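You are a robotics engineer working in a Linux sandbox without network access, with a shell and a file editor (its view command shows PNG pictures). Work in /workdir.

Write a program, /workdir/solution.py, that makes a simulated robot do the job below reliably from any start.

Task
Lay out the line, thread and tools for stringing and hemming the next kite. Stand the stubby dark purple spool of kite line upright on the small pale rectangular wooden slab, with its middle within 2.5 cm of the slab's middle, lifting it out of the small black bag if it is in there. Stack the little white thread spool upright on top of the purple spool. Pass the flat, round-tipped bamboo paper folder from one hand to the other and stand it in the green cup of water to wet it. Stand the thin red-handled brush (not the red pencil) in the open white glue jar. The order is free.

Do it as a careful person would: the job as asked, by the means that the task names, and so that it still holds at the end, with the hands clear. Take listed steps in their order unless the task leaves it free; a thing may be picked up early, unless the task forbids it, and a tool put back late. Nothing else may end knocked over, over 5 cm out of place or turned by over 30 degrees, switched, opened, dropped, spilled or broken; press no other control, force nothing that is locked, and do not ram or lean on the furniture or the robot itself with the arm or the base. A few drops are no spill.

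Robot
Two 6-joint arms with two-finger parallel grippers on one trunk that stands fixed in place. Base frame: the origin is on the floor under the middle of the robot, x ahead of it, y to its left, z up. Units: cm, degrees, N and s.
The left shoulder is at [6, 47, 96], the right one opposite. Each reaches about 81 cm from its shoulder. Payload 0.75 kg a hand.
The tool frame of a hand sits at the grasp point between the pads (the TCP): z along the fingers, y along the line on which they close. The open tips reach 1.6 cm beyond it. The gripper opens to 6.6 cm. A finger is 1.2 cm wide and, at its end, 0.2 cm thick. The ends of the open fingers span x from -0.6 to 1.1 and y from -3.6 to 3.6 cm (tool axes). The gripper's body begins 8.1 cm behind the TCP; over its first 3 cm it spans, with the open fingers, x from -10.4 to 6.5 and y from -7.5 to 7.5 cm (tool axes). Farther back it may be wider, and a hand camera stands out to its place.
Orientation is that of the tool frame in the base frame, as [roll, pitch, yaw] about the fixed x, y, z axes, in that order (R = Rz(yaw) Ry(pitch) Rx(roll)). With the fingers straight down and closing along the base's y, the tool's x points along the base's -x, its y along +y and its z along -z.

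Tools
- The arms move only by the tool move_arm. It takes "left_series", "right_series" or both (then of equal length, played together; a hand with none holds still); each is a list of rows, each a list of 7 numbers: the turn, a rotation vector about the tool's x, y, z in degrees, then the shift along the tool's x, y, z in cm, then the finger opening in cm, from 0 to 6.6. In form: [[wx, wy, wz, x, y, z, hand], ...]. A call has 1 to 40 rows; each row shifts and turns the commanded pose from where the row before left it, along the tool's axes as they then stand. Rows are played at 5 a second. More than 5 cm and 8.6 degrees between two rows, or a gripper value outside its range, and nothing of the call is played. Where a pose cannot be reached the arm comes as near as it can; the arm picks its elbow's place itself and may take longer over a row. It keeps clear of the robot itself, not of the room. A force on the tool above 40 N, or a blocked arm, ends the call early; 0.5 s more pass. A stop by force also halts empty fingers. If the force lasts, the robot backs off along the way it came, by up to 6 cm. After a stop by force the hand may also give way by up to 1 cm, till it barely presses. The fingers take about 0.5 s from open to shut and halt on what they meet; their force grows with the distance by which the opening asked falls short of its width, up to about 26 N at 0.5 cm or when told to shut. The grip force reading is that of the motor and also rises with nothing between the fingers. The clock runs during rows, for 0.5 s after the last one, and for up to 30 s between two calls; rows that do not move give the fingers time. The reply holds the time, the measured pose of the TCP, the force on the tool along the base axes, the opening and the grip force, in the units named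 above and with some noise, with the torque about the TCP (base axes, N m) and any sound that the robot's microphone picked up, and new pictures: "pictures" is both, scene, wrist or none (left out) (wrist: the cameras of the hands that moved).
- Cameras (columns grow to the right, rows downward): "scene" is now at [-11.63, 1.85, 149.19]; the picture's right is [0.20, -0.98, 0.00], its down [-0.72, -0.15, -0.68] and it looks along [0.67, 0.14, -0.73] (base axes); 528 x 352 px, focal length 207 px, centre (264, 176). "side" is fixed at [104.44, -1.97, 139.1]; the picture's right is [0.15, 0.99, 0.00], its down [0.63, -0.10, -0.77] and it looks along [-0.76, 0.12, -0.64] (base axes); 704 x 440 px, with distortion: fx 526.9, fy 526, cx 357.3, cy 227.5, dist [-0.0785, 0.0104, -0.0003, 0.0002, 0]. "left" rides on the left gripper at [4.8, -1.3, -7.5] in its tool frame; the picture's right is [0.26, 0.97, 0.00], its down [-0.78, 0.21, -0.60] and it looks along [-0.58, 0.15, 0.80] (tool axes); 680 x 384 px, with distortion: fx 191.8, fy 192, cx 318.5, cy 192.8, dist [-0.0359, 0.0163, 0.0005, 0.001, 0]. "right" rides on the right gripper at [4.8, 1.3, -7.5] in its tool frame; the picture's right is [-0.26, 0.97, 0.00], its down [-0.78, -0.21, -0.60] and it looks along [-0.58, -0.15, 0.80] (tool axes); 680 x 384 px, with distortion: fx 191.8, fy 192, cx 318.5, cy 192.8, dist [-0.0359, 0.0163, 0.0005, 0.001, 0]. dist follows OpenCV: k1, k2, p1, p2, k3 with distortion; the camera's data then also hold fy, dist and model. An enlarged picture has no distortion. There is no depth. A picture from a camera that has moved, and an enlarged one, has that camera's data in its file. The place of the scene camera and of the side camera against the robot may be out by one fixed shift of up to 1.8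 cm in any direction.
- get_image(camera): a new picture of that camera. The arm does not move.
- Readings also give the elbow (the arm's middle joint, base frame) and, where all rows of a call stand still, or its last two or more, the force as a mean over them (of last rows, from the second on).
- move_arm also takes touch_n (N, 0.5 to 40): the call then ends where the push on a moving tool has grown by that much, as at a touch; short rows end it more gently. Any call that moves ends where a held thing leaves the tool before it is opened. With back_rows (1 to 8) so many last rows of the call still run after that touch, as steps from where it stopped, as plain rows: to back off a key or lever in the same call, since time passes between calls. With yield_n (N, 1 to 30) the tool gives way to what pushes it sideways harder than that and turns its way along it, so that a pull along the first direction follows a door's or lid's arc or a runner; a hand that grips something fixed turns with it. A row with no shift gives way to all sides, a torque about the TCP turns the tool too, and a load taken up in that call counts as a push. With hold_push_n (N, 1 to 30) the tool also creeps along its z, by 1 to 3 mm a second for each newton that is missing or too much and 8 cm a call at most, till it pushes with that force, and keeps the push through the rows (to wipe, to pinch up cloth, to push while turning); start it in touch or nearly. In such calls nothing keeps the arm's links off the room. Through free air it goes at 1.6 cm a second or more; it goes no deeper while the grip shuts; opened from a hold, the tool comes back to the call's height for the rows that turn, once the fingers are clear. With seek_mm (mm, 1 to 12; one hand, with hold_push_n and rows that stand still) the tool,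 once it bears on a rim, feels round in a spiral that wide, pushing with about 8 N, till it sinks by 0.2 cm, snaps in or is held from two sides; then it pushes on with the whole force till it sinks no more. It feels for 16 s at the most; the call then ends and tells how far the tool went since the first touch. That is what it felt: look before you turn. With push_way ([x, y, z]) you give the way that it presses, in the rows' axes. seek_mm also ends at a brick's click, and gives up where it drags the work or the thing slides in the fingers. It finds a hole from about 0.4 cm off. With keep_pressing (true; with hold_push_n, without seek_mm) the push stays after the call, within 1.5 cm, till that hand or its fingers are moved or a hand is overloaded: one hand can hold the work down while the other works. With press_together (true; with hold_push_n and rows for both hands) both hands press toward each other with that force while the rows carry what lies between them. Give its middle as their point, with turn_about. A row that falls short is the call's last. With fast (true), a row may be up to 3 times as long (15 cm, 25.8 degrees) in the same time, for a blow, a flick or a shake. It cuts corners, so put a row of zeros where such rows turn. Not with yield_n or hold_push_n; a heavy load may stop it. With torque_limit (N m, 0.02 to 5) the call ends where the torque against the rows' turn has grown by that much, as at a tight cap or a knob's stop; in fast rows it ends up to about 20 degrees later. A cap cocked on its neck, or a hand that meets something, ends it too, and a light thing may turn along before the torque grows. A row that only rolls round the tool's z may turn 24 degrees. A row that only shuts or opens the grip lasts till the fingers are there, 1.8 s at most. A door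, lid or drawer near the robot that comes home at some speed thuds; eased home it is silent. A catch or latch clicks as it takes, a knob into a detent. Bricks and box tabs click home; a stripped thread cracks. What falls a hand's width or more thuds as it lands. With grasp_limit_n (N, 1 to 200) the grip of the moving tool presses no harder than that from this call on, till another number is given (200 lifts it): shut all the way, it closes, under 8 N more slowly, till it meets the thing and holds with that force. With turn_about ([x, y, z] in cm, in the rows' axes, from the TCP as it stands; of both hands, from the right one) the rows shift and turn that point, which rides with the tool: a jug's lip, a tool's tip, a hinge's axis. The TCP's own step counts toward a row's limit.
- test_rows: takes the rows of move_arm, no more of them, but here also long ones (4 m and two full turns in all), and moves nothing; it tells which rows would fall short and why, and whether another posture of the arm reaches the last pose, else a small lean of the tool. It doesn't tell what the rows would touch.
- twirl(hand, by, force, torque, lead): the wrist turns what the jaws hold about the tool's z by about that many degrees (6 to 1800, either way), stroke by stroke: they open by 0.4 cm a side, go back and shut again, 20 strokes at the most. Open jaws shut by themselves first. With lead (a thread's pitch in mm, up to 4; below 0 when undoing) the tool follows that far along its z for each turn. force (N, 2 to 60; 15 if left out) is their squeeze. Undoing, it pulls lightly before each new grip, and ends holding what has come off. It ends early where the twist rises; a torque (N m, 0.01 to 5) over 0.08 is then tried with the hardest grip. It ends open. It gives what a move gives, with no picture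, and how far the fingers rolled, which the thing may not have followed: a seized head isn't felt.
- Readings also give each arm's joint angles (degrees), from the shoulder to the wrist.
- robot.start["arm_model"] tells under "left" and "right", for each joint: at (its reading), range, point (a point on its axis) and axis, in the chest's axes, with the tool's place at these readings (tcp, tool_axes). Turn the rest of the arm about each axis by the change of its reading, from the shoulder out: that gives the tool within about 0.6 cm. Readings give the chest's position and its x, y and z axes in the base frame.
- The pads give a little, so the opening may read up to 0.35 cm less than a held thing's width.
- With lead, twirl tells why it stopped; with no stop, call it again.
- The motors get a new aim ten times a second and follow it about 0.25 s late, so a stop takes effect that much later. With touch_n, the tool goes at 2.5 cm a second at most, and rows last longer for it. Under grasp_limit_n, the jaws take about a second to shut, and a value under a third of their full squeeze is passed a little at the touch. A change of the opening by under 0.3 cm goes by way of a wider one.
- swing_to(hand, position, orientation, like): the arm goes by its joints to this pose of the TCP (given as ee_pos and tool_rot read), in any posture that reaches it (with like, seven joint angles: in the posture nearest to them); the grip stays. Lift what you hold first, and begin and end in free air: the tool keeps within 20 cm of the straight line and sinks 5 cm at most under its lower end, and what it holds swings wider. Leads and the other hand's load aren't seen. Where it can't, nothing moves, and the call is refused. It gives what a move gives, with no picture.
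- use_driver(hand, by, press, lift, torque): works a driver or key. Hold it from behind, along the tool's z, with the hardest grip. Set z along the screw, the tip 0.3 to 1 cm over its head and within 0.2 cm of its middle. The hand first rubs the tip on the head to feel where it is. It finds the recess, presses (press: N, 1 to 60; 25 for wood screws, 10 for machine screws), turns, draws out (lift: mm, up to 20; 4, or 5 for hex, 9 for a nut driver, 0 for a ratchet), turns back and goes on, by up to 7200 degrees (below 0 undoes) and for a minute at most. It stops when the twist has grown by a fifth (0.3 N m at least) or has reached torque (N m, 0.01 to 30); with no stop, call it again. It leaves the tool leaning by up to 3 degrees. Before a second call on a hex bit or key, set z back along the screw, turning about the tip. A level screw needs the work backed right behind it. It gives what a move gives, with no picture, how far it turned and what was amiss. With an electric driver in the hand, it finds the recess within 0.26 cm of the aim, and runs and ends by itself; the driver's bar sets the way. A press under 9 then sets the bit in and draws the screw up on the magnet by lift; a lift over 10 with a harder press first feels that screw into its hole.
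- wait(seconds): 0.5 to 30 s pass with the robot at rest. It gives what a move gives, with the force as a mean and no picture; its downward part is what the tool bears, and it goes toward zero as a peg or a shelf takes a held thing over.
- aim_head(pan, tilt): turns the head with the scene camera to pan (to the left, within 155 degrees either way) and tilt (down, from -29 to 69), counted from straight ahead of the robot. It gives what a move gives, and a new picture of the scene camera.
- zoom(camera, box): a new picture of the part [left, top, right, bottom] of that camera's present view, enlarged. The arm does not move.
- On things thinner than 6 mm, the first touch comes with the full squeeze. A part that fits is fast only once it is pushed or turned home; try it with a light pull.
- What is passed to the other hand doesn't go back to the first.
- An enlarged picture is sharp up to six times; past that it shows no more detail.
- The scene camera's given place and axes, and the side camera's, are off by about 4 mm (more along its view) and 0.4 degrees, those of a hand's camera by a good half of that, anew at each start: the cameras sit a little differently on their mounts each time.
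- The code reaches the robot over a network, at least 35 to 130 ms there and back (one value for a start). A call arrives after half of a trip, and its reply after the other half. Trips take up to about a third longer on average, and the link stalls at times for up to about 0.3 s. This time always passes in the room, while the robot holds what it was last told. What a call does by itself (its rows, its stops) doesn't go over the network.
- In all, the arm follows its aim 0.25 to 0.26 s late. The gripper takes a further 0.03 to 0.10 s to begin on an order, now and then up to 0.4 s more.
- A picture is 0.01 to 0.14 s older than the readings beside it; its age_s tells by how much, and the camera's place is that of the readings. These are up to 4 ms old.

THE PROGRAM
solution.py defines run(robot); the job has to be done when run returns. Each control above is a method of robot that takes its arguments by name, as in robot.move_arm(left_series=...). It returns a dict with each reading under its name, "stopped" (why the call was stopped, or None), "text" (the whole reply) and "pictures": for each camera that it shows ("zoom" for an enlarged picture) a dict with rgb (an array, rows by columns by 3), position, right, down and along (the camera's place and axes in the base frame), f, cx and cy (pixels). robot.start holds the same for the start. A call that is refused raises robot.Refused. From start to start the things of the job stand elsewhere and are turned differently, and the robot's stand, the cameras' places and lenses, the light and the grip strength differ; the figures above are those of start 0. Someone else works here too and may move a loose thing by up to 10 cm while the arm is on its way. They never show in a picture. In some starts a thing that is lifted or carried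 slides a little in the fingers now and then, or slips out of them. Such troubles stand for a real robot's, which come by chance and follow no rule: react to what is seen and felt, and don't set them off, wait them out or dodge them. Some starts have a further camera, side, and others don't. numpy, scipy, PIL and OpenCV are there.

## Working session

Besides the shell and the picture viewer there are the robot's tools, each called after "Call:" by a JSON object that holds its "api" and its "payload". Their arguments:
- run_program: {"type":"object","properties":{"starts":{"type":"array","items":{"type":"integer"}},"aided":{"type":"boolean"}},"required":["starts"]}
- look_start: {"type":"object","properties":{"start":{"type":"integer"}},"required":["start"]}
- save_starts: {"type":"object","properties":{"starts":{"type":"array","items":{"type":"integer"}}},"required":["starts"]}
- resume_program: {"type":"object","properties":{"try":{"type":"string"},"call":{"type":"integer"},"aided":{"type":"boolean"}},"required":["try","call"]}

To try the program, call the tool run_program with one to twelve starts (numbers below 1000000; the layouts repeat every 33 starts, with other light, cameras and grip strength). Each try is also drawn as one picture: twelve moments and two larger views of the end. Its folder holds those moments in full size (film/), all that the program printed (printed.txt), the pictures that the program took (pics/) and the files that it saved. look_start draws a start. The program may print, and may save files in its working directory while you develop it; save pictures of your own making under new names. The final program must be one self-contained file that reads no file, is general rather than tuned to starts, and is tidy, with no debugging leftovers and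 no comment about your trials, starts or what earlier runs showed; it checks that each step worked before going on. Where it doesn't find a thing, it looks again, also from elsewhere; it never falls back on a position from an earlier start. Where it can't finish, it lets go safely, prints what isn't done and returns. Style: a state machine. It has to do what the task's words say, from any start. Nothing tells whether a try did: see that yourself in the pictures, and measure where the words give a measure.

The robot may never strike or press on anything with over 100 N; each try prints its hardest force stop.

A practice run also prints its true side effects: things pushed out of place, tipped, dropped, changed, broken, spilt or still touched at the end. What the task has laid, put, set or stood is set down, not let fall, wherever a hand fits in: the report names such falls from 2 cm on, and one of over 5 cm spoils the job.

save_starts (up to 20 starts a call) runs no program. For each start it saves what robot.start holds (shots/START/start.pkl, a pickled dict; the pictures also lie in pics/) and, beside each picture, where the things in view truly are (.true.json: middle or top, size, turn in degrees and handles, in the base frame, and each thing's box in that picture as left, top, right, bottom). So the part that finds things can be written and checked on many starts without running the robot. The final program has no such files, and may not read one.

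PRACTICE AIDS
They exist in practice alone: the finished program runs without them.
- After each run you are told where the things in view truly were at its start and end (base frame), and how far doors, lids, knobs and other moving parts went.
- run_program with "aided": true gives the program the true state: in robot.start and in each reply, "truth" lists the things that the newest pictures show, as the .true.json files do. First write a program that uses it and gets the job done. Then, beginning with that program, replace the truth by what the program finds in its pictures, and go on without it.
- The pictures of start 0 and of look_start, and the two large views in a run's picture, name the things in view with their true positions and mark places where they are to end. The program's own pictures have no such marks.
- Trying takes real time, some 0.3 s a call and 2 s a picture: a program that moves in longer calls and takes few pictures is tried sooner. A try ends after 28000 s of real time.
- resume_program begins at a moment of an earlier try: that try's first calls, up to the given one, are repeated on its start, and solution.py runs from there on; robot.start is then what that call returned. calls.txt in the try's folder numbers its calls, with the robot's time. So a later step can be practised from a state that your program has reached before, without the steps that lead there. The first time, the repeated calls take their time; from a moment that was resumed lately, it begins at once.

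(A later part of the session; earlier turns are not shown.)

View /workdir/runs/039_start594/film.png

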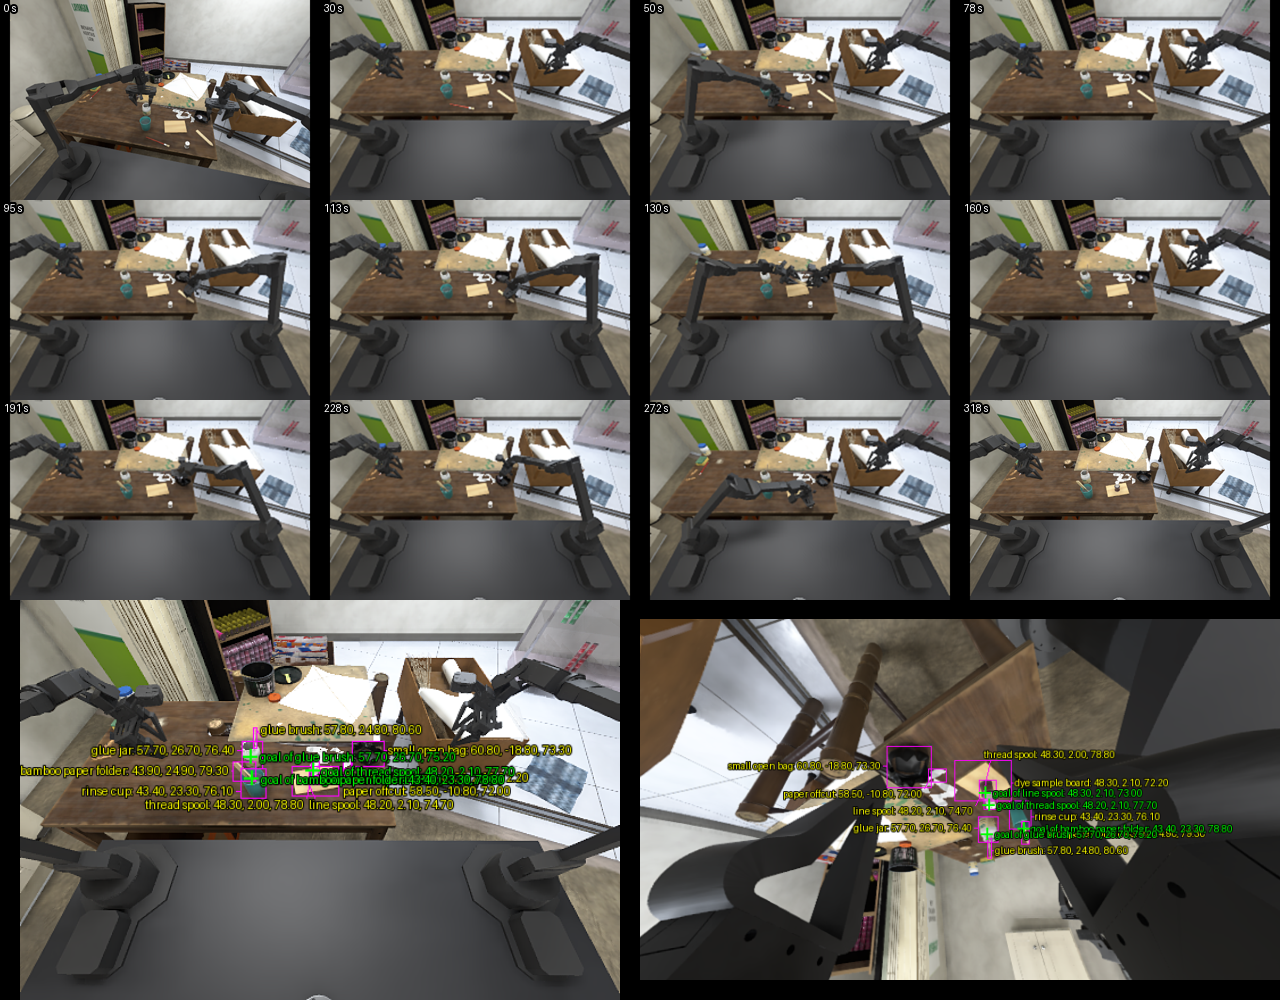

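```bash
cd /workdir && ls runs/039_start594 | head; head -5 runs/039_start594/calls.txt | cut -c1-200; for s in 594 597; do grep -n -i "left the tool\|stopped\|thud" runs/039_start$s/calls.txt | cut -c1-220; done; cat /tmp/sq.py; ls runs/039_start594/pics | grep png | tr '\n' ' ' | cut -c1-2500
```

```text
calls.txt
film
film.png
pics
printed.txt
solution.py
1 2.5 s swing_to
2 4.7 s swing_to
3 5.9 s aim_head
4 6.0 s zoom
5 6.1 s zoom
exec(open('/workdir/dev/rv.py').read())
R=Run(sys.argv[1]);P=np.array(eval(sys.argv[2]),float);a,b=int(sys.argv[3]),int(sys.argv[4]);ims=[]
for n in sorted(R.vinfo):
    v=R.view(n)
    if a<=n<=b and v.cam=='scene':
        im,_=crop(v,P,12,210,gamma=.7);cv2.putText(im,str(n),(3,14),0,.5,(0,255,255),1);ims.append(im)
ims+=[ims[0]*0]*(-len(ims)%6)
cv2.imwrite('/tmp/sq.png',np.vstack([np.hstack(ims[i:i+6]) for i in range(0,len(ims),6)]))
000_left.png 000_right.png 000_scene.png 000_side.png 003_scene.png 004_zoom.png 005_zoom.png 006_zoom.png 007_zoom.png 008_left.png 009_right.png 010_left.png 011_right.png 012_zoom.png 013_zoom.png 014_zoom.png 015_zoom.png 018_left.png 020_left.png 024_right.png 027_right.png 031_left.png 032_zoom.png 034_left.png 035_zoom.png 043_left.png 044_zoom.png 046_left.png 047_zoom.png 054_left.png 055_right.png 056_zoom.png 057_zoom.png 058_zoom.png 059_zoom.png 062_right.png 063_zoom.png 065_right.png 066_zoom.png 071_right.png 072_zoom.png 081_left.png 082_right.png 083_zoom.png 084_zoom.png 085_zoom.png 086_zoom.png 089_right.png 090_zoom.png 092_right.png 093_zoom.png 098_right.png 099_zoom.png 103_left.png 104_zoom.png 106_left.png 107_zoom.png 117_left.png 118_zoom.png 121_left.png 122_zoom.png 128_left.png 129_right.png 130_zoom.png 131_zoom.png 132_zoom.png 133_zoom.png 135_right.png 136_zoom.png 139_right.png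 140_zoom.png 144_right.png 145_zoom.png 151_zoom.png 153_zoom.png 155_zoom.png 160_right.png 161_zoom.png 169_left.png 170_right.png 171_zoom.png 172_zoom.png 173_zoom.png 174_zoom.png 176_right.png 177_zoom.png 179_right.png 180_zoom.png 185_right.png 186_zoom.png 192_zoom.png 195_zoom.png 197_right.png 198_zoom.png 200_right.png 201_zoom.png 207_left.png 208_right.png 209_zoom.png 210_zoom.png 211_zoom.png 212_zoom.png 214_left.png 215_zoom.png 217_left.png 218_zoom.png 225_left.png 226_zoom.png 228_left.png 229_zoom.png 235_left.png 236_right.png 237_zoom.png 238_zoom.png 239_zoom.png 240_zoom.png 243_right.png 248_left.png 249_right.png 250_zoom.png 251_zoom.png 252_zoom.png 253_zoom.png 
```

Call:
{"api": "run_program", "payload": {"starts": [605,606,607,608,609,610,611,612,613,614,615]}}

```text
start 605: the program ran to its end; ended at 202 s after 152 calls; force stops 0; side effects: none; picture: runs/040_start605/film.png
truly, at the start (base frame, cm): line spool middle [55.0, -19.2, 73.8], turned -29.0 degrees; dye sample board middle [39.9, -1.1, 72.2], turned -88.0 degrees; thread spool middle [25.3, -0.7, 73.9], turned -158.0 degrees; bamboo paper folder middle [40.6, -20.3, 72.1], turned -133.0 degrees; rinse cup middle [32.8, 31.1, 76.1], turned 99.0 degrees; glue brush middle [43.5, 12.1, 72.1], turned 2.0 degrees; glue jar middle [45.1, 19.1, 76.4], turned 6.0 degrees; paper offcut middle [53.5, -10.8, 72.0], its own corners [[49.9, -9.4, 71.8], [51.0, -12.0, 71.8], [54.4, -12.3, 72.1], [56.8, -9.5, 71.8]], 100% lying open; small open bag middle [55.5, -17.8, 73.4]; paper offcut middle [54.0, -3.7, 72.0], its own corners [[51.8, 0.2, 71.8], [52.8, -5.0, 72.2], [55.7, -8.0, 71.8], [54.9, 2.4, 71.8]], 100% lying open; paper offcut middle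 [57.3, -8.5, 72.0], its own corners [[55.2, -7.7, 71.9], [55.7, -8.7, 71.9], [59.5, -10.0, 71.8], [58.1, -7.8, 71.8]], 100% lying open; paper offcut middle [57.2, -0.3, 71.9], its own corners [[55.0, 2.7, 71.8], [51.9, 0.4, 71.8], [60.8, -3.6, 71.8], [60.5, -0.3, 71.8]], 100% lying open; paper offcut middle [59.7, -6.4, 72.0], its own corners [[59.2, -3.9, 71.8], [58.3, -8.0, 71.8], [60.8, -7.3, 72.0], [60.9, -5.3, 71.8]], 100% lying open
truly, at the end (base frame, cm): line spool middle [39.8, -1.2, 74.7], turned 3.0 degrees; dye sample board middle [39.9, -1.1, 72.2], turned -88.0 degrees; thread spool middle [39.9, -1.2, 78.8], turned 101.0 degrees; bamboo paper folder middle [33.8, 29.6, 78.7], turned 123.0 degrees; rinse cup middle [32.8, 31.1, 76.1], turned 99.0 degrees; glue brush middle [44.8, 17.2, 80.6], turned 85.0 degrees; glue jar middle [45.1, 19.1, 76.4], turned 6.0 degrees; small open bag middle [55.2, -18.0, 73.4]; paper offcut middle [53.5, -10.8, 72.0], its own corners [[49.9, -9.4, 71.8], [51.0, -12.0, 71.8], [54.4, -12.3, 72.1], [56.8, -9.5, 71.8]], 100% lying open; paper offcut middle [57.3, -8.5, 72.0], its own corners [[55.2, -7.7, 71.9], [55.7, -8.7, 71.9], [59.5, -10.0, 71.8], [58.1, -7.8, 71.8]], 100% lying open; paper strip middle [73.3, -25.0, 72.0], its own corners [[64.8, -23.2, 72.0], [65.1, -25.7, 72.0], [82.0, -26.1, 72.0], [81.3, -24.0, 72.0]], 100% lying open
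All done.

start 606: the program ran to its end; ended at 209 s after 144 calls; force stops 0; side effects: none; picture: runs/040_start606/film.png
truly, at the start (base frame, cm): line spool middle [41.2, -11.0, 74.7], turned 32.0 degrees; dye sample board middle [44.6, -9.5, 72.2], turned -12.0 degrees; thread spool middle [30.7, -8.4, 73.9], turned 66.0 degrees; bamboo paper folder middle [35.3, -27.3, 72.1], turned -30.0 degrees; rinse cup middle [36.2, 16.4, 76.1], turned 12.0 degrees; glue brush middle [31.3, 4.8, 72.1], turned 174.0 degrees; glue jar middle [52.7, 23.1, 76.4], turned 54.0 degrees; small open bag middle [45.4, -18.6, 74.3]; paper offcut middle [54.0, -13.7, 72.0], its own corners [[51.8, -9.8, 71.8], [52.8, -15.0, 72.2], [55.7, -18.0, 71.8], [54.9, -7.6, 71.8]], 100% lying open; paper offcut middle [57.2, -10.3, 71.9], its own corners [[55.0, -7.3, 71.8], [51.9, -9.5, 71.8], [60.8, -13.6, 71.8], [60.5, -10.3, 71.8]], 100% lying open; paper offcut middle [60.2, -7.0, 71.9], its own corners [[58.2, -5.7, 72.3], [58.5, -9.4, 71.9], [61.7, -10.5, 71.8], [61.8, -4.5, 71.8]], 100% lying open; paper offcut middle [53.4, -20.5, 71.9], its own corners [[49.6, -19.4, 71.8], [51.0, -21.9, 71.8], [54.4, -22.0, 72.0], [56.6, -19.0, 71.8]], 100% lying open; paper offcut middle [57.3, -18.5, 72.0], its own corners [[55.2, -17.7, 71.9], [55.6, -18.7, 71.9], [59.5, -19.9, 71.8], [58.1, -17.8, 71.8]], 100% lying open; paper offcut middle [59.7, -16.4, 72.0], its own corners [[59.2, -13.9, 71.8], [58.3, -18.0, 71.8], [60.8, -17.3, 72.0], [60.9, -15.3, 71.8]], 100% lying open
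truly, at the end (base frame, cm): line spool middle [44.5, -9.6, 74.7], turned -40.0 degrees; dye sample board middle [44.6, -9.5, 72.2], turned -12.0 degrees; thread spool middle [44.3, -9.6, 78.8], turned -37.0 degrees; bamboo paper folder middle [37.9, 17.2, 78.8], turned -153.0 degrees; rinse cup middle [36.2, 16.4, 76.1], turned 12.0 degrees; glue brush middle [53.0, 21.3, 80.6], turned 101.0 degrees; glue jar middle [52.7, 23.1, 76.4], turned 54.0 degrees; small open bag middle [45.4, -18.5, 74.0]; paper offcut middle [53.4, -20.5, 71.9], its own corners [[49.6, -19.4, 71.8], [51.0, -21.9, 71.8], [54.4, -22.0, 72.0], [56.6, -19.0, 71.8]], 100% lying open; paper offcut middle [57.3, -18.5, 72.0], its own corners [[55.2, -17.7, 71.9], [55.6, -18.7, 71.9], [59.5, -19.9, 71.8], [58.1, -17.8, 71.8]], 100% lying open; paper offcut middle [54.0, -13.7, 72.0], its own corners [[51.8, -9.8, 71.8], [52.8, -15.0, 72.2], [55.7, -18.0, 71.8], [54.9, -7.6, 71.8]], 100% lying open; paper offcut middle [59.7, -16.4, 72.0], its own corners [[59.2, -13.9, 71.8], [58.3, -18.0, 71.8], [60.8, -17.3, 72.0], [60.9, -15.3, 71.8]], 100% lying open; paper offcut middle [57.2, -10.3, 71.9], its own corners [[55.0, -7.3, 71.8], [51.9, -9.5, 71.8], [60.8, -13.6, 71.8], [60.5, -10.3, 71.8]], 100% lying open; paper strip middle [73.3, -35.0, 72.0], its own corners [[64.8, -33.2, 72.0], [65.1, -35.7, 72.0], [82.0, -36.1, 72.0], [81.3, -34.0, 72.0]], 100% lying open; paper offcut middle [60.2, -7.0, 71.9], its own corners [[58.2, -5.7, 72.3], [58.5, -9.4, 71.9], [61.7, -10.5, 71.8], [61.8, -4.5, 71.8]], 100% lying open
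All done.

start 607: the program ran to its end; ended at 206 s after 145 calls; force stops 0; side effects: none; picture: runs/040_start607/film.png
truly, at the start (base frame, cm): line spool middle [47.4, -20.1, 73.8], turned -154.0 degrees; dye sample board middle [40.2, -3.5, 72.2], turned -180.0 degrees; thread spool middle [33.5, 10.9, 73.9], turned -75.0 degrees; bamboo paper folder middle [32.9, -20.3, 72.1], turned 19.0 degrees; rinse cup middle [40.5, 23.8, 76.1], turned 124.0 degrees; glue brush middle [35.0, 16.1, 72.1], turned -179.0 degrees; glue jar middle [58.9, 15.5, 76.4], turned -85.0 degrees; small open bag middle [55.5, -17.8, 73.4]; paper offcut middle [53.5, -10.8, 72.0], its own corners [[49.9, -9.4, 71.8], [51.0, -12.0, 71.8], [54.4, -12.3, 72.1], [56.8, -9.5, 71.8]], 100% lying open; paper offcut middle [54.0, -3.7, 72.0], its own corners [[51.8, 0.2, 71.8], [52.8, -5.0, 72.2], [55.7, -8.0, 71.8], [54.9, 2.4, 71.8]], 100% lying open; paper offcut middle [57.3, -8.5, 72.0], its own corners [[55.2, -7.7, 71.9], [55.7, -8.7, 71.9], [59.5, -9.9, 71.8], [58.1, -7.8, 71.8]], 100% lying open; paper offcut middle [59.7, -6.4, 72.0], its own corners [[59.2, -3.9, 71.8], [58.3, -8.0, 71.8], [60.8, -7.3, 72.0], [60.9, -5.3, 71.8]], 100% lying open; paper offcut middle [57.2, -0.3, 71.9], its own corners [[55.0, 2.7, 71.8], [51.9, 0.5, 71.8], [60.8, -3.6, 71.8], [60.5, -0.3, 71.8]], 100% lying open
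truly, at the end (base frame, cm): line spool middle [40.1, -3.7, 74.7], turned -75.0 degrees; dye sample board middle [40.2, -3.5, 72.2], turned -180.0 degrees; thread spool middle [40.1, -3.7, 78.8], turned 137.0 degrees; bamboo paper folder middle [42.1, 24.9, 78.9], turned -147.0 degrees; rinse cup middle [40.5, 23.8, 76.1], turned 124.0 degrees; glue brush middle [58.2, 13.7, 80.6], turned 70.0 degrees; glue jar middle [58.9, 15.5, 76.4], turned -85.0 degrees; small open bag middle [55.5, -17.8, 73.4]; paper offcut middle [53.5, -10.8, 72.0], its own corners [[49.9, -9.4, 71.8], [51.0, -12.0, 71.8], [54.4, -12.3, 72.1], [56.8, -9.5, 71.8]], 100% lying open; paper offcut middle [57.3, -8.5, 72.0], its own corners [[55.2, -7.7, 71.9], [55.7, -8.7, 71.9], [59.5, -9.9, 71.8], [58.1, -7.8, 71.8]], 100% lying open; paper strip middle [73.3, -25.0, 72.0], its own corners [[64.8, -23.2, 72.0], [65.1, -25.7, 72.0], [82.0, -26.1, 72.0], [81.3, -24.0, 72.0]], 100% lying open
All done.

start 608: the program ran to its end; ended at 208 s after 144 calls; force stops 0; side effects: none; picture: runs/040_start608/film.png
truly, at the start (base frame, cm): line spool middle [49.7, -12.4, 73.9], turned 98.0 degrees; dye sample board middle [46.0, -2.0, 72.2], turned 0.0 degrees; thread spool middle [32.6, 5.9, 73.9], turned -96.0 degrees; bamboo paper folder middle [36.2, -11.9, 72.1], turned -103.0 degrees; rinse cup middle [39.7, 29.3, 76.1], turned -43.0 degrees; glue brush middle [40.6, 17.5, 72.1], turned -17.0 degrees; glue jar middle [58.5, 10.8, 76.4], turned 82.0 degrees; paper offcut middle [58.5, -10.8, 72.0], its own corners [[54.9, -9.4, 71.8], [56.0, -12.0, 71.8], [59.4, -12.3, 72.1], [61.8, -9.5, 71.8]], 100% lying open; small open bag middle [60.6, -17.7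, 73.4]; paper offcut middle [59.0, -3.7, 72.0], its own corners [[56.8, 0.2, 71.8], [57.8, -5.0, 72.2], [60.7, -8.0, 71.8], [59.9, 2.4, 71.8]], 100% lying open
truly, at the end (base frame, cm): line spool middle [45.9, -1.9, 74.7], turned 74.0 degrees; dye sample board middle [46.0, -2.0, 72.2], turned 0.0 degrees; thread spool middle [45.8, -1.8, 78.8], turned -41.0 degrees; bamboo paper folder middle [40.4, 30.8, 79.3], turned -116.0 degrees; rinse cup middle [39.7, 29.3, 76.1], turned -43.0 degrees; glue brush middle [58.6, 9.0, 80.6], turned 101.0 degrees; glue jar middle [58.5, 10.8, 76.4], turned 82.0 degrees; small open bag middle [60.6, -17.7, 73.4]; paper offcut middle [58.5, -10.8, 72.0], its own corners [[54.9, -9.4, 71.8], [56.0, -12.0, 71.8], [59.4, -12.3, 72.1], [61.8, -9.5, 71.8]], 100% lying open
All done.

start 609: the program ran to its end; ended at 226 s after 152 calls; force stops 0; side effects: none; picture: runs/040_start609/film.png
truly, at the start (base frame, cm): line spool middle [49.6, -19.1, 73.8], turned -173.0 degrees; dye sample board middle [36.0, -2.0, 72.2], turned 0.0 degrees; thread spool middle [25.0, -8.4, 73.9], turned 116.0 degrees; bamboo paper folder middle [31.7, -17.9, 72.1], turned -22.0 degrees; rinse cup middle [28.6, 29.7, 76.1], turned 131.0 degrees; glue brush middle [28.8, 15.6, 72.1], turned -137.0 degrees; glue jar middle [45.6, 12.3, 76.4], turned -17.0 degrees; paper offcut middle [48.5, -10.8, 72.0], its own corners [[44.9, -9.4, 71.8], [46.0, -12.0, 71.8], [49.4, -12.3, 72.1], [51.8, -9.5, 71.8]], 100% lying open; small open bag middle [50.5, -17.8, 73.4]; paper offcut middle [49.0, -3.7, 72.0], its own corners [[46.8, 0.2, 71.8], [47.8, -5.0, 72.2], [50.7, -8.0, 71.8], [49.9, 2.4, 71.8]], 100% lying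 open; paper offcut middle [52.3, -8.5, 72.0], its own corners [[50.2, -7.7, 71.9], [50.7, -8.7, 71.9], [54.5, -10.0, 71.8], [53.1, -7.8, 71.8]], 100% lying open; paper offcut middle [54.7, -6.4, 72.0], its own corners [[54.2, -3.9, 71.8], [53.3, -8.0, 71.8], [55.8, -7.3, 72.0], [55.9, -5.3, 71.8]], 100% lying open; paper offcut middle [52.2, -0.3, 71.9], its own corners [[50.0, 2.7, 71.8], [46.9, 0.4, 71.8], [55.8, -3.6, 71.8], [55.5, -0.3, 71.8]], 100% lying open; paper offcut middle [55.2, 3.0, 71.9], its own corners [[53.2, 4.3, 72.3], [53.5, 0.6, 71.9], [56.7, -0.5, 71.8], [56.8, 5.4, 71.8]], 100% lying open
truly, at the end (base frame, cm): line spool middle [36.1, -2.1, 74.7], turned -116.0 degrees; dye sample board middle [36.0, -2.0, 72.2], turned 0.0 degrees; thread spool middle [36.1, -2.2, 78.8], turned 40.0 degrees; bamboo paper folder middle [29.5, 28.1, 78.7], turned 119.0 degrees; rinse cup middle [28.6, 29.7, 76.1], turned 131.0 degrees; glue brush middle [45.1, 10.5, 80.6], turned 62.0 degrees; glue jar middle [45.6, 12.3, 76.4], turned -17.0 degrees; small open bag middle [50.5, -17.8, 73.4]; paper offcut middle [48.5, -10.8, 72.0], its own corners [[44.9, -9.4, 71.8], [46.0, -12.0, 71.8], [49.4, -12.3, 72.1], [51.8, -9.5, 71.8]], 100% lying open; paper strip middle [68.3, -25.0, 72.0], its own corners [[59.8, -23.2, 72.0], [60.1, -25.7, 72.0], [77.0, -26.1, 72.0], [76.3, -24.0, 72.0]], 100% lying open; paper offcut middle [52.3, -8.5, 72.0], its own corners [[50.2, -7.7, 71.9], [50.7, -8.7, 71.9], [54.5, -10.0, 71.8], [53.1, -7.8, 71.8]], 100% lying open
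All done.

start 610: the program ran to its end; ended at 211 s after 153 calls; force stops 0; side effects: none; picture: runs/040_start610/film.png
truly, at the start (base frame, cm): line spool middle [55.5, -16.4, 73.8], turned -164.0 degrees; dye sample board middle [41.0, -2.0, 72.2], turned 0.0 degrees; thread spool middle [31.5, -1.1, 73.9], turned 104.0 degrees; bamboo paper folder middle [41.1, -22.0, 72.1], turned 141.0 degrees; rinse cup middle [32.6, 21.0, 76.1], turned 91.0 degrees; glue brush middle [31.5, 11.3, 72.1], turned -169.0 degrees; glue jar middle [50.4, 11.8, 76.4], turned -31.0 degrees; paper offcut middle [53.5, -10.8, 72.0], its own corners [[49.9, -9.4, 71.8], [51.0, -12.0, 71.8], [54.4, -12.3, 72.1], [56.8, -9.5, 71.8]], 100% lying open; small open bag middle [55.5, -17.8, 73.4]; paper offcut middle [54.0, -3.7, 72.0], its own corners [[51.8, 0.2, 71.8], [52.8, -5.0, 72.2], [55.7, -8.0, 71.8], [54.9, 2.4, 71.8]], 100% lying open; paper offcut middle [57.2, -0.3, 71.9], its own corners [[55.0, 2.7, 71.8], [51.9, 0.5, 71.8], [60.8, -3.6, 71.8], [60.5, -0.3, 71.8]], 100% lying open; paper offcut middle [57.3, -8.5, 72.0], its own corners [[55.2, -7.7, 71.9], [55.7, -8.7, 71.9], [59.5, -9.9, 71.8], [58.1, -7.8, 71.8]], 100% lying open; paper offcut middle [60.2, 3.0, 71.9], its own corners [[58.2, 4.3, 72.3], [58.5, 0.6, 71.9], [61.7, -0.5, 71.8], [61.8, 5.5, 71.8]], 100% lying open; paper offcut middle [59.7, -6.4, 72.0], its own corners [[59.2, -3.9, 71.8], [58.3, -8.0, 71.8], [60.8, -7.3, 72.0], [60.9, -5.3, 71.8]], 100% lying open
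truly, at the end (base frame, cm): line spool middle [40.9, -2.1, 74.7], turned -122.0 degrees; dye sample board middle [41.0, -2.0, 72.2], turned 0.0 degrees; thread spool middle [41.0, -2.1, 78.8], turned 178.0 degrees; bamboo paper folder middle [34.2, 20.5, 79.3], turned 170.0 degrees; rinse cup middle [32.6, 21.0, 76.1], turned 91.0 degrees; glue brush middle [50.4, 9.9, 80.6], turned 97.0 degrees; glue jar middle [50.4, 11.8, 76.4], turned -31.0 degrees; small open bag middle [55.4, -17.8, 73.4]; paper offcut middle [53.5, -10.8, 72.0], its own corners [[49.9, -9.4, 71.8], [51.0, -12.0, 71.8], [54.4, -12.3, 72.1], [56.8, -9.5, 71.8]], 100% lying open; paper offcut middle [57.3, -8.5, 72.0], its own corners [[55.2, -7.7, 71.9], [55.7, -8.7, 71.9], [59.5, -9.9, 71.8], [58.1, -7.8, 71.8]], 100% lying open; paper strip middle [73.3, -25.0, 72.0], its own corners [[64.8, -23.2, 72.0], [65.1, -25.7, 72.0], [82.0, -26.1, 72.0], [81.3, -24.0, 72.0]], 100% lying open; paper offcut middle [59.7, -6.4, 72.0], its own corners [[59.2, -3.9, 71.8], [58.3, -8.0, 71.8], [60.8, -7.3, 72.0], [60.9, -5.3, 71.8]], 100% lying open
All done.

start 611: the program ran to its end; ended at 226 s after 156 calls; force stops 0; side effects: none; picture: runs/040_start611/film.png
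truly, at the start (base frame, cm): line spool middle [53.8, -22.6, 73.8], turned -129.0 degrees; dye sample board middle [41.7, -6.3, 72.2], turned 93.0 degrees; thread spool middle [26.7, -12.9, 73.9], turned 81.0 degrees; bamboo paper folder middle [33.2, -18.9, 72.1], turned 0.0 degrees; rinse cup middle [35.5, 16.9, 76.1], turned -74.0 degrees; glue brush middle [43.1, 4.4, 72.1], turned -10.0 degrees; glue jar middle [57.2, 25.7, 76.4], turned 81.0 degrees; small open bag middle [55.5, -22.8, 73.4]; paper offcut middle [53.5, -15.8, 72.0], its own corners [[49.9, -14.4, 71.8], [51.0, -17.0, 71.8], [54.4, -17.3, 72.1], [56.8, -14.5, 71.8]], 100% lying open; paper offcut middle [57.3, -13.5, 72.0], its own corners [[55.2, -12.7, 71.9], [55.7, -13.7, 71.9], [59.5, -15.0, 71.8], [58.1, -12.8, 71.8]], 100% lying open; paper offcut middle [54.0, -8.7, 72.0], its own corners [[51.8, -4.8, 71.8], [52.8, -10.0, 72.2], [55.7, -13.0, 71.8], [54.9, -2.6, 71.8]], 100% lying open; paper offcut middle [59.7, -11.4, 72.0], its own corners [[59.2, -8.9, 71.8], [58.3, -13.0, 71.8], [60.8, -12.3, 72.0], [60.9, -10.3, 71.8]], 100% lying open; paper offcut middle [57.2, -5.3, 71.9], its own corners [[55.0, -2.3, 71.8], [51.9, -4.6, 71.8], [60.8, -8.6, 71.8], [60.5, -5.3, 71.8]], 100% lying open; paper offcut middle [60.2, -2.0, 71.9], its own corners [[58.2, -0.7, 72.3], [58.5, -4.4, 71.9], [61.7, -5.5, 71.8], [61.8, 0.4, 71.8]], 100% lying open
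truly, at the end (base frame, cm): line spool middle [40.4, -1.1, 74.7], turned -77.0 degrees; dye sample board middle [40.1, -1.2, 72.2], turned 91.0 degrees; thread spool middle [40.3, -1.2, 78.8], turned -15.0 degrees; bamboo paper folder middle [37.0, 18.0, 78.7], turned -149.0 degrees; rinse cup middle [35.5, 16.9, 76.1], turned -74.0 degrees; glue brush middle [57.8, 23.9, 80.6], turned 100.0 degrees; glue jar middle [57.2, 25.7, 76.4], turned 81.0 degrees; small open bag middle [55.5, -22.8, 73.4]; paper offcut middle [53.5, -15.8, 72.0], its own corners [[49.9, -14.4, 71.8], [51.0, -17.0, 71.8], [54.4, -17.3, 72.1], [56.8, -14.5, 71.8]], 100% lying open; paper offcut middle [57.3, -13.5, 72.0], its own corners [[55.2, -12.7, 71.9], [55.7, -13.7, 71.9], [59.5, -15.0, 71.8], [58.1, -12.8, 71.8]], 100% lying open; paper offcut middle [59.7, -11.4, 72.0], its own corners [[59.2, -8.9, 71.8], [58.3, -13.0, 71.8], [60.8, -12.3, 72.0], [60.9, -10.3, 71.8]], 100% lying open; paper strip middle [73.3, -30.0, 72.0], its own corners [[64.8, -28.2, 72.0], [65.1, -30.7, 72.0], [82.0, -31.1, 72.0], [81.3, -29.0, 72.0]], 100% lying open; paper offcut middle [54.0, -8.7, 72.0], its own corners [[51.8, -4.8, 71.8], [52.8, -10.0, 72.2], [55.7, -13.0, 71.8], [54.9, -2.6, 71.8]], 100% lying open
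All done.

start 612: the program ran to its end; ended at 268 s after 196 calls; force stops 0; side effects: none; picture: runs/040_start612/film.png
truly, at the start (base frame, cm): line spool middle [51.8, -26.2, 73.8], turned -39.0 degrees; dye sample board middle [33.7, -4.0, 72.2], turned 1.0 degrees; thread spool middle [22.7, -10.6, 73.9], turned 87.0 degrees; bamboo paper folder middle [33.3, -19.7, 72.1], turned 142.0 degrees; rinse cup middle [25.2, 24.1, 76.1], turned 12.0 degrees; glue brush middle [27.7, 8.8, 72.1], turned -9.0 degrees; glue jar middle [53.4, 8.9, 76.4], turned 138.0 degrees; small open bag middle [50.5, -22.8, 73.4]; paper offcut middle [48.5, -15.8, 72.0], its own corners [[44.9, -14.4, 71.8], [46.0, -17.0, 71.8], [49.4, -17.3, 72.1], [51.8, -14.5, 71.8]], 100% lying open; paper offcut middle [52.3, -13.5, 72.0], its own corners [[50.2, -12.7, 71.9], [50.7, -13.7, 71.9], [54.5, -15.0, 71.8], [53.1, -12.8, 71.8]], 100% lying open; paper offcut middle [49.0, -8.7, 72.0], its own corners [[46.8, -4.8, 71.8], [47.8, -10.0, 72.2], [50.7, -13.0, 71.8], [49.9, -2.6, 71.8]], 100% lying open; paper offcut middle [54.7, -11.4, 72.0], its own corners [[54.2, -8.9, 71.8], [53.3, -13.0, 71.8], [55.8, -12.3, 72.0], [55.9, -10.3, 71.8]], 100% lying open; paper offcut middle [52.2, -5.3, 71.9], its own corners [[50.0, -2.3, 71.8], [46.9, -4.6, 71.8], [55.8, -8.6, 71.8], [55.5, -5.3, 71.8]], 100% lying open; paper strip middle [68.3, -30.0, 72.0], its own corners [[59.8, -28.2, 72.0], [60.1, -30.7, 72.0], [77.0, -31.1, 72.0], [76.3, -29.0, 72.0]], 100% lying open; paper offcut middle [55.2, -2.0, 71.9], its own corners [[53.2, -0.7, 72.3], [53.5, -4.4, 71.9], [56.7, -5.5, 71.8], [56.8, 0.4, 71.8]], 100% lying open
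truly, at the end (base frame, cm): line spool middle [33.7, -3.9, 74.7], turned 38.0 degrees; dye sample board middle [33.7, -4.0, 72.2], turned 1.0 degrees; thread spool middle [33.8, -3.7, 78.8], turned 32.0 degrees; bamboo paper folder middle [27.0, 24.0, 78.7], turned 178.0 degrees; rinse cup middle [25.2, 24.1, 76.1], turned 12.0 degrees; glue brush middle [52.8, 7.6, 79.9], turned 74.0 degrees; glue jar middle [53.4, 8.9, 76.4], turned 138.0 degrees; small open bag middle [50.7, -24.8, 73.3]; paper offcut middle [48.5, -15.8, 72.0], its own corners [[44.9, -14.4, 71.8], [46.0, -17.0, 71.8], [49.4, -17.3, 72.1], [51.8, -14.5, 71.8]], 100% lying open; paper offcut middle [52.3, -13.5, 72.0], its own corners [[50.2, -12.7, 71.9], [50.7, -13.7, 71.9], [54.5, -15.0, 71.8], [53.1, -12.8, 71.8]], 100% lying open; paper strip middle [68.3, -30.0, 72.0], its own corners [[59.8, -28.2, 72.0], [60.1, -30.7, 72.0], [77.0, -31.1, 72.0], [76.3, -29.0, 72.0]], 100% lying open; paper offcut middle [54.7, -11.4, 72.0], its own corners [[54.2, -8.9, 71.8], [53.3, -13.0, 71.8], [55.8, -12.3, 72.0], [55.9, -10.3, 71.8]], 100% lying open; paper offcut middle [49.0, -8.7, 72.0], its own corners [[46.8, -4.8, 71.8], [47.8, -10.0, 72.2], [50.7, -13.0, 71.8], [49.9, -2.6, 71.8]], 100% lying open; paper offcut middle [52.2, -5.3, 71.9], its own corners [[50.0, -2.3, 71.8], [46.9, -4.6, 71.8], [55.8, -8.6, 71.8], [55.5, -5.3, 71.8]], 100% lying open
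All done.

start 613: the program ran to its end; ended at 238 s after 161 calls; force stops 0; side effects: none; picture: runs/040_start613/film.png
truly, at the start (base frame, cm): line spool middle [56.9, -20.6, 73.8], turned 62.0 degrees; dye sample board middle [41.0, -7.0, 72.2], turned 0.0 degrees; thread spool middle [31.9, -5.3, 73.9], turned -130.0 degrees; bamboo paper folder middle [34.5, -22.2, 72.1], turned -43.0 degrees; rinse cup middle [31.1, 16.9, 76.1], turned 53.0 degrees; glue brush middle [42.6, 4.5, 72.1], turned 170.0 degrees; glue jar middle [52.2, 26.0, 76.4], turned -130.0 degrees; paper offcut middle [54.0, -8.7, 72.0], its own corners [[51.8, -4.8, 71.8], [52.8, -10.0, 72.2], [55.7, -13.0, 71.8], [54.9, -2.6, 71.8]], 100% lying open; paper offcut middle [57.2, -5.3, 71.9], its own corners [[55.0, -2.3, 71.8], [51.9, -4.6, 71.8], [60.8, -8.6, 71.8], [60.5, -5.3, 71.8]], 100% lying open; paper offcut middle [60.2, -2.0, 71.9], its own corners [[58.2, -0.7, 72.3], [58.5, -4.4, 71.9], [61.7, -5.5, 71.8], [61.8, 0.4, 71.8]], 100% lying open; paper offcut middle [53.5, -15.8, 72.0], its own corners [[49.9, -14.4, 71.8], [51.0, -17.0, 71.8], [54.4, -17.3, 72.1], [56.8, -14.5, 71.8]], 100% lying open; paper offcut middle [57.3, -13.5, 72.0], its own corners [[55.2, -12.7, 71.9], [55.7, -13.7, 71.9], [59.5, -15.0, 71.8], [58.1, -12.8, 71.8]], 100% lying open; paper offcut middle [59.7, -11.4, 72.0], its own corners [[59.2, -8.9, 71.8], [58.3, -13.0, 71.8], [60.8, -12.3, 72.0], [60.9, -10.3, 71.8]], 100% lying open
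truly, at the end (base frame, cm): line spool middle [41.0, -6.8, 74.7], turned 98.0 degrees; dye sample board middle [41.0, -7.0, 72.2], turned 0.0 degrees; thread spool middle [40.7, -6.7, 78.8], turned -145.0 degrees; bamboo paper folder middle [32.6, 17.9, 78.6], turned -146.0 degrees; rinse cup middle [31.1, 16.9, 76.1], turned 53.0 degrees; glue brush middle [52.7, 24.2, 80.6], turned 101.0 degrees; glue jar middle [52.2, 26.0, 76.4], turned -130.0 degrees; small open bag middle [55.4, -22.9, 73.4]; paper offcut middle [53.5, -15.8, 72.0], its own corners [[49.9, -14.4, 71.8], [51.0, -17.0, 71.8], [54.4, -17.3, 72.1], [56.8, -14.5, 71.8]], 100% lying open; paper offcut middle [57.3, -13.5, 72.0], its own corners [[55.2, -12.7, 71.9], [55.7, -13.7, 71.9], [59.5, -15.0, 71.8], [58.1, -12.8, 71.8]], 100% lying open; paper offcut middle [59.7, -11.4, 72.0], its own corners [[59.2, -8.9, 71.8], [58.3, -13.0, 71.8], [60.8, -12.3, 72.0], [60.9, -10.3, 71.8]], 100% lying open; paper offcut middle [54.0, -8.7, 72.0], its own corners [[51.8, -4.8, 71.8], [52.8, -10.0, 72.2], [55.7, -13.0, 71.8], [54.9, -2.6, 71.8]], 100% lying open; paper strip middle [73.3, -30.0, 72.0], its own corners [[64.8, -28.2, 72.0], [65.1, -30.7, 72.0], [82.0, -31.1, 72.0], [81.3, -29.0, 72.0]], 100% lying open
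All done.

start 614: the program ran to its end; ended at 211 s after 152 calls; force stops 0; side effects: none; picture: runs/040_start614/film.png
truly, at the start (base frame, cm): line spool middle [56.4, -26.2, 73.8], turned 121.0 degrees; dye sample board middle [36.1, -14.2, 72.2], turned 156.0 degrees; thread spool middle [26.7, -0.4, 73.9], turned 36.0 degrees; bamboo paper folder middle [34.0, -28.4, 72.1], turned -15.0 degrees; rinse cup middle [29.0, 12.5, 76.1], turned 91.0 degrees; glue brush middle [48.4, 3.1, 72.1], turned 170.0 degrees; glue jar middle [50.7, 21.6, 76.4], turned -153.0 degrees; paper offcut middle [53.5, -20.8, 72.0], its own corners [[49.9, -19.4, 71.8], [51.0, -22.0, 71.8], [54.4, -22.3, 72.1], [56.8, -19.5, 71.8]], 100% lying open; small open bag middle [55.5, -27.8, 73.4]; paper offcut middle [54.0, -13.7, 72.0], its own corners [[51.8, -9.8, 71.8], [52.8, -15.0, 72.2], [55.7, -18.0, 71.8], [54.9, -7.6, 71.8]], 100% lying open; paper offcut middle [57.3, -18.5, 72.0], its own corners [[55.2, -17.7, 71.9], [55.7, -18.7, 71.9], [59.5, -20.0, 71.8], [58.1, -17.8, 71.8]], 100% lying open; paper offcut middle [57.2, -10.3, 71.9], its own corners [[55.0, -7.3, 71.8], [51.9, -9.6, 71.8], [60.8, -13.6, 71.8], [60.5, -10.3, 71.8]], 100% lying open; paper offcut middle [59.7, -16.4, 72.0], its own corners [[59.2, -13.9, 71.8], [58.3, -18.0, 71.8], [60.8, -17.3, 72.0], [60.9, -15.3, 71.8]], 100% lying open; paper offcut middle [60.2, -7.0, 71.9], its own corners [[58.2, -5.7, 72.3], [58.5, -9.4, 71.9], [61.7, -10.5, 71.8], [61.8, -4.6, 71.8]], 100% lying open
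truly, at the end (base frame, cm): line spool middle [36.2, -14.1, 74.7], turned -88.0 degrees; dye sample board middle [36.1, -14.2, 72.2], turned 156.0 degrees; thread spool middle [36.1, -14.1, 78.8], turned 26.0 degrees; bamboo paper folder middle [30.3, 13.7, 78.6], turned -137.0 degrees; rinse cup middle [29.0, 12.5, 76.1], turned 91.0 degrees; glue brush middle [51.0, 20.2, 79.9], turned 114.0 degrees; glue jar middle [50.7, 21.6, 76.4], turned -153.0 degrees; small open bag middle [55.5, -27.8, 73.4]; paper offcut middle [53.5, -20.8, 72.0], its own corners [[49.9, -19.4, 71.8], [51.0, -22.0, 71.8], [54.4, -22.3, 72.1], [56.8, -19.5, 71.8]], 100% lying open; paper offcut middle [57.3, -18.5, 72.0], its own corners [[55.2, -17.7, 71.9], [55.7, -18.7, 71.9], [59.5, -20.0, 71.8], [58.1, -17.8, 71.8]], 100% lying open; paper offcut middle [54.0, -13.7, 72.0], its own corners [[51.8, -9.8, 71.8], [52.8, -15.0, 72.2], [55.7, -18.0, 71.8], [54.9, -7.6, 71.8]], 100% lying open; paper offcut middle [59.7, -16.4, 72.0], its own corners [[59.2, -13.9, 71.8], [58.3, -18.0, 71.8], [60.8, -17.3, 72.0], [60.9, -15.3, 71.8]], 100% lying open; paper strip middle [73.3, -35.0, 72.0], its own corners [[64.8, -33.2, 72.0], [65.1, -35.7, 72.0], [82.0, -36.1, 72.0], [81.3, -34.0, 72.0]], 100% lying open; paper offcut middle [57.2, -10.3, 71.9], its own corners [[55.0, -7.3, 71.8], [51.9, -9.6, 71.8], [60.8, -13.6, 71.8], [60.5, -10.3, 71.8]], 100% lying open
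All done.

start 615: the program ran to its end; ended at 235 s after 153 calls; force stops 0; side effects: none; picture: runs/040_start615/film.png
truly, at the start (base frame, cm): line spool middle [52.5, -24.9, 73.8], turned 20.0 degrees; dye sample board middle [42.0, -5.6, 72.2], turned -96.0 degrees; thread spool middle [26.1, -12.6, 73.9], turned -90.0 degrees; bamboo paper folder middle [35.6, -22.2, 72.1], turned -177.0 degrees; rinse cup middle [42.2, 26.7, 76.1], turned 92.0 degrees; glue brush middle [44.1, 14.3, 72.1], turned -173.0 degrees; glue jar middle [57.0, 25.7, 76.4], turned 19.0 degrees; paper offcut middle [54.0, -8.7, 72.0], its own corners [[51.8, -4.8, 71.8], [52.8, -10.0, 72.2], [55.7, -13.0, 71.8], [54.9, -2.6, 71.8]], 100% lying open; paper offcut middle [57.2, -5.3, 71.9], its own corners [[55.0, -2.3, 71.8], [51.9, -4.6, 71.8], [60.8, -8.6, 71.8], [60.5, -5.3, 71.8]], 100% lying open; paper offcut middle [60.2, -2.0, 71.9], its own corners [[58.2, -0.7, 72.3], [58.5, -4.4, 71.9], [61.7, -5.5, 71.8], [61.8, 0.4, 71.8]], 100% lying open; paper offcut middle [53.5, -15.8, 72.0], its own corners [[49.9, -14.4, 71.8], [51.0, -17.0, 71.8], [54.4, -17.3, 72.1], [56.8, -14.5, 71.8]], 100% lying open
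truly, at the end (base frame, cm): line spool middle [42.0, -5.7, 74.7], turned 53.0 degrees; dye sample board middle [42.0, -5.6, 72.2], turned -96.0 degrees; thread spool middle [42.0, -5.8, 78.8], turned -176.0 degrees; bamboo paper folder middle [42.9, 28.2, 79.3], turned -112.0 degrees; rinse cup middle [42.2, 26.7, 76.1], turned 92.0 degrees; glue brush middle [57.3, 23.8, 80.6], turned 94.0 degrees; glue jar middle [57.0, 25.7, 76.4], turned 19.0 degrees; small open bag middle [55.2, -23.1, 73.4]; paper offcut middle [53.5, -15.8, 72.0], its own corners [[49.9, -14.4, 71.8], [51.0, -17.0, 71.8], [54.4, -17.3, 72.1], [56.8, -14.5, 71.8]], 100% lying open; paper offcut middle [57.3, -13.5, 72.0], its own corners [[55.2, -12.7, 71.9], [55.7, -13.7, 71.9], [59.5, -15.0, 71.8], [58.1, -12.8, 71.8]], 100% lying open; paper offcut middle [59.7, -11.4, 72.0], its own corners [[59.2, -8.9, 71.8], [58.3, -13.0, 71.8], [60.8, -12.3, 72.0], [60.9, -10.3, 71.8]], 100% lying open; paper offcut middle [54.0, -8.7, 72.0], its own corners [[51.8, -4.8, 71.8], [52.8, -10.0, 72.2], [55.7, -13.0, 71.8], [54.9, -2.6, 71.8]], 100% lying open; paper strip middle [73.3, -30.0, 72.0], its own corners [[64.8, -28.2, 72.0], [65.1, -30.7, 72.0], [82.0, -31.1, 72.0], [81.3, -29.0, 72.0]], 100% lying open; paper offcut middle [57.2, -5.3, 71.9], its own corners [[55.0, -2.3, 71.8], [51.9, -4.6, 71.8], [60.8, -8.6, 71.8], [60.5, -5.3, 71.8]], 100% lying open
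All done.
```

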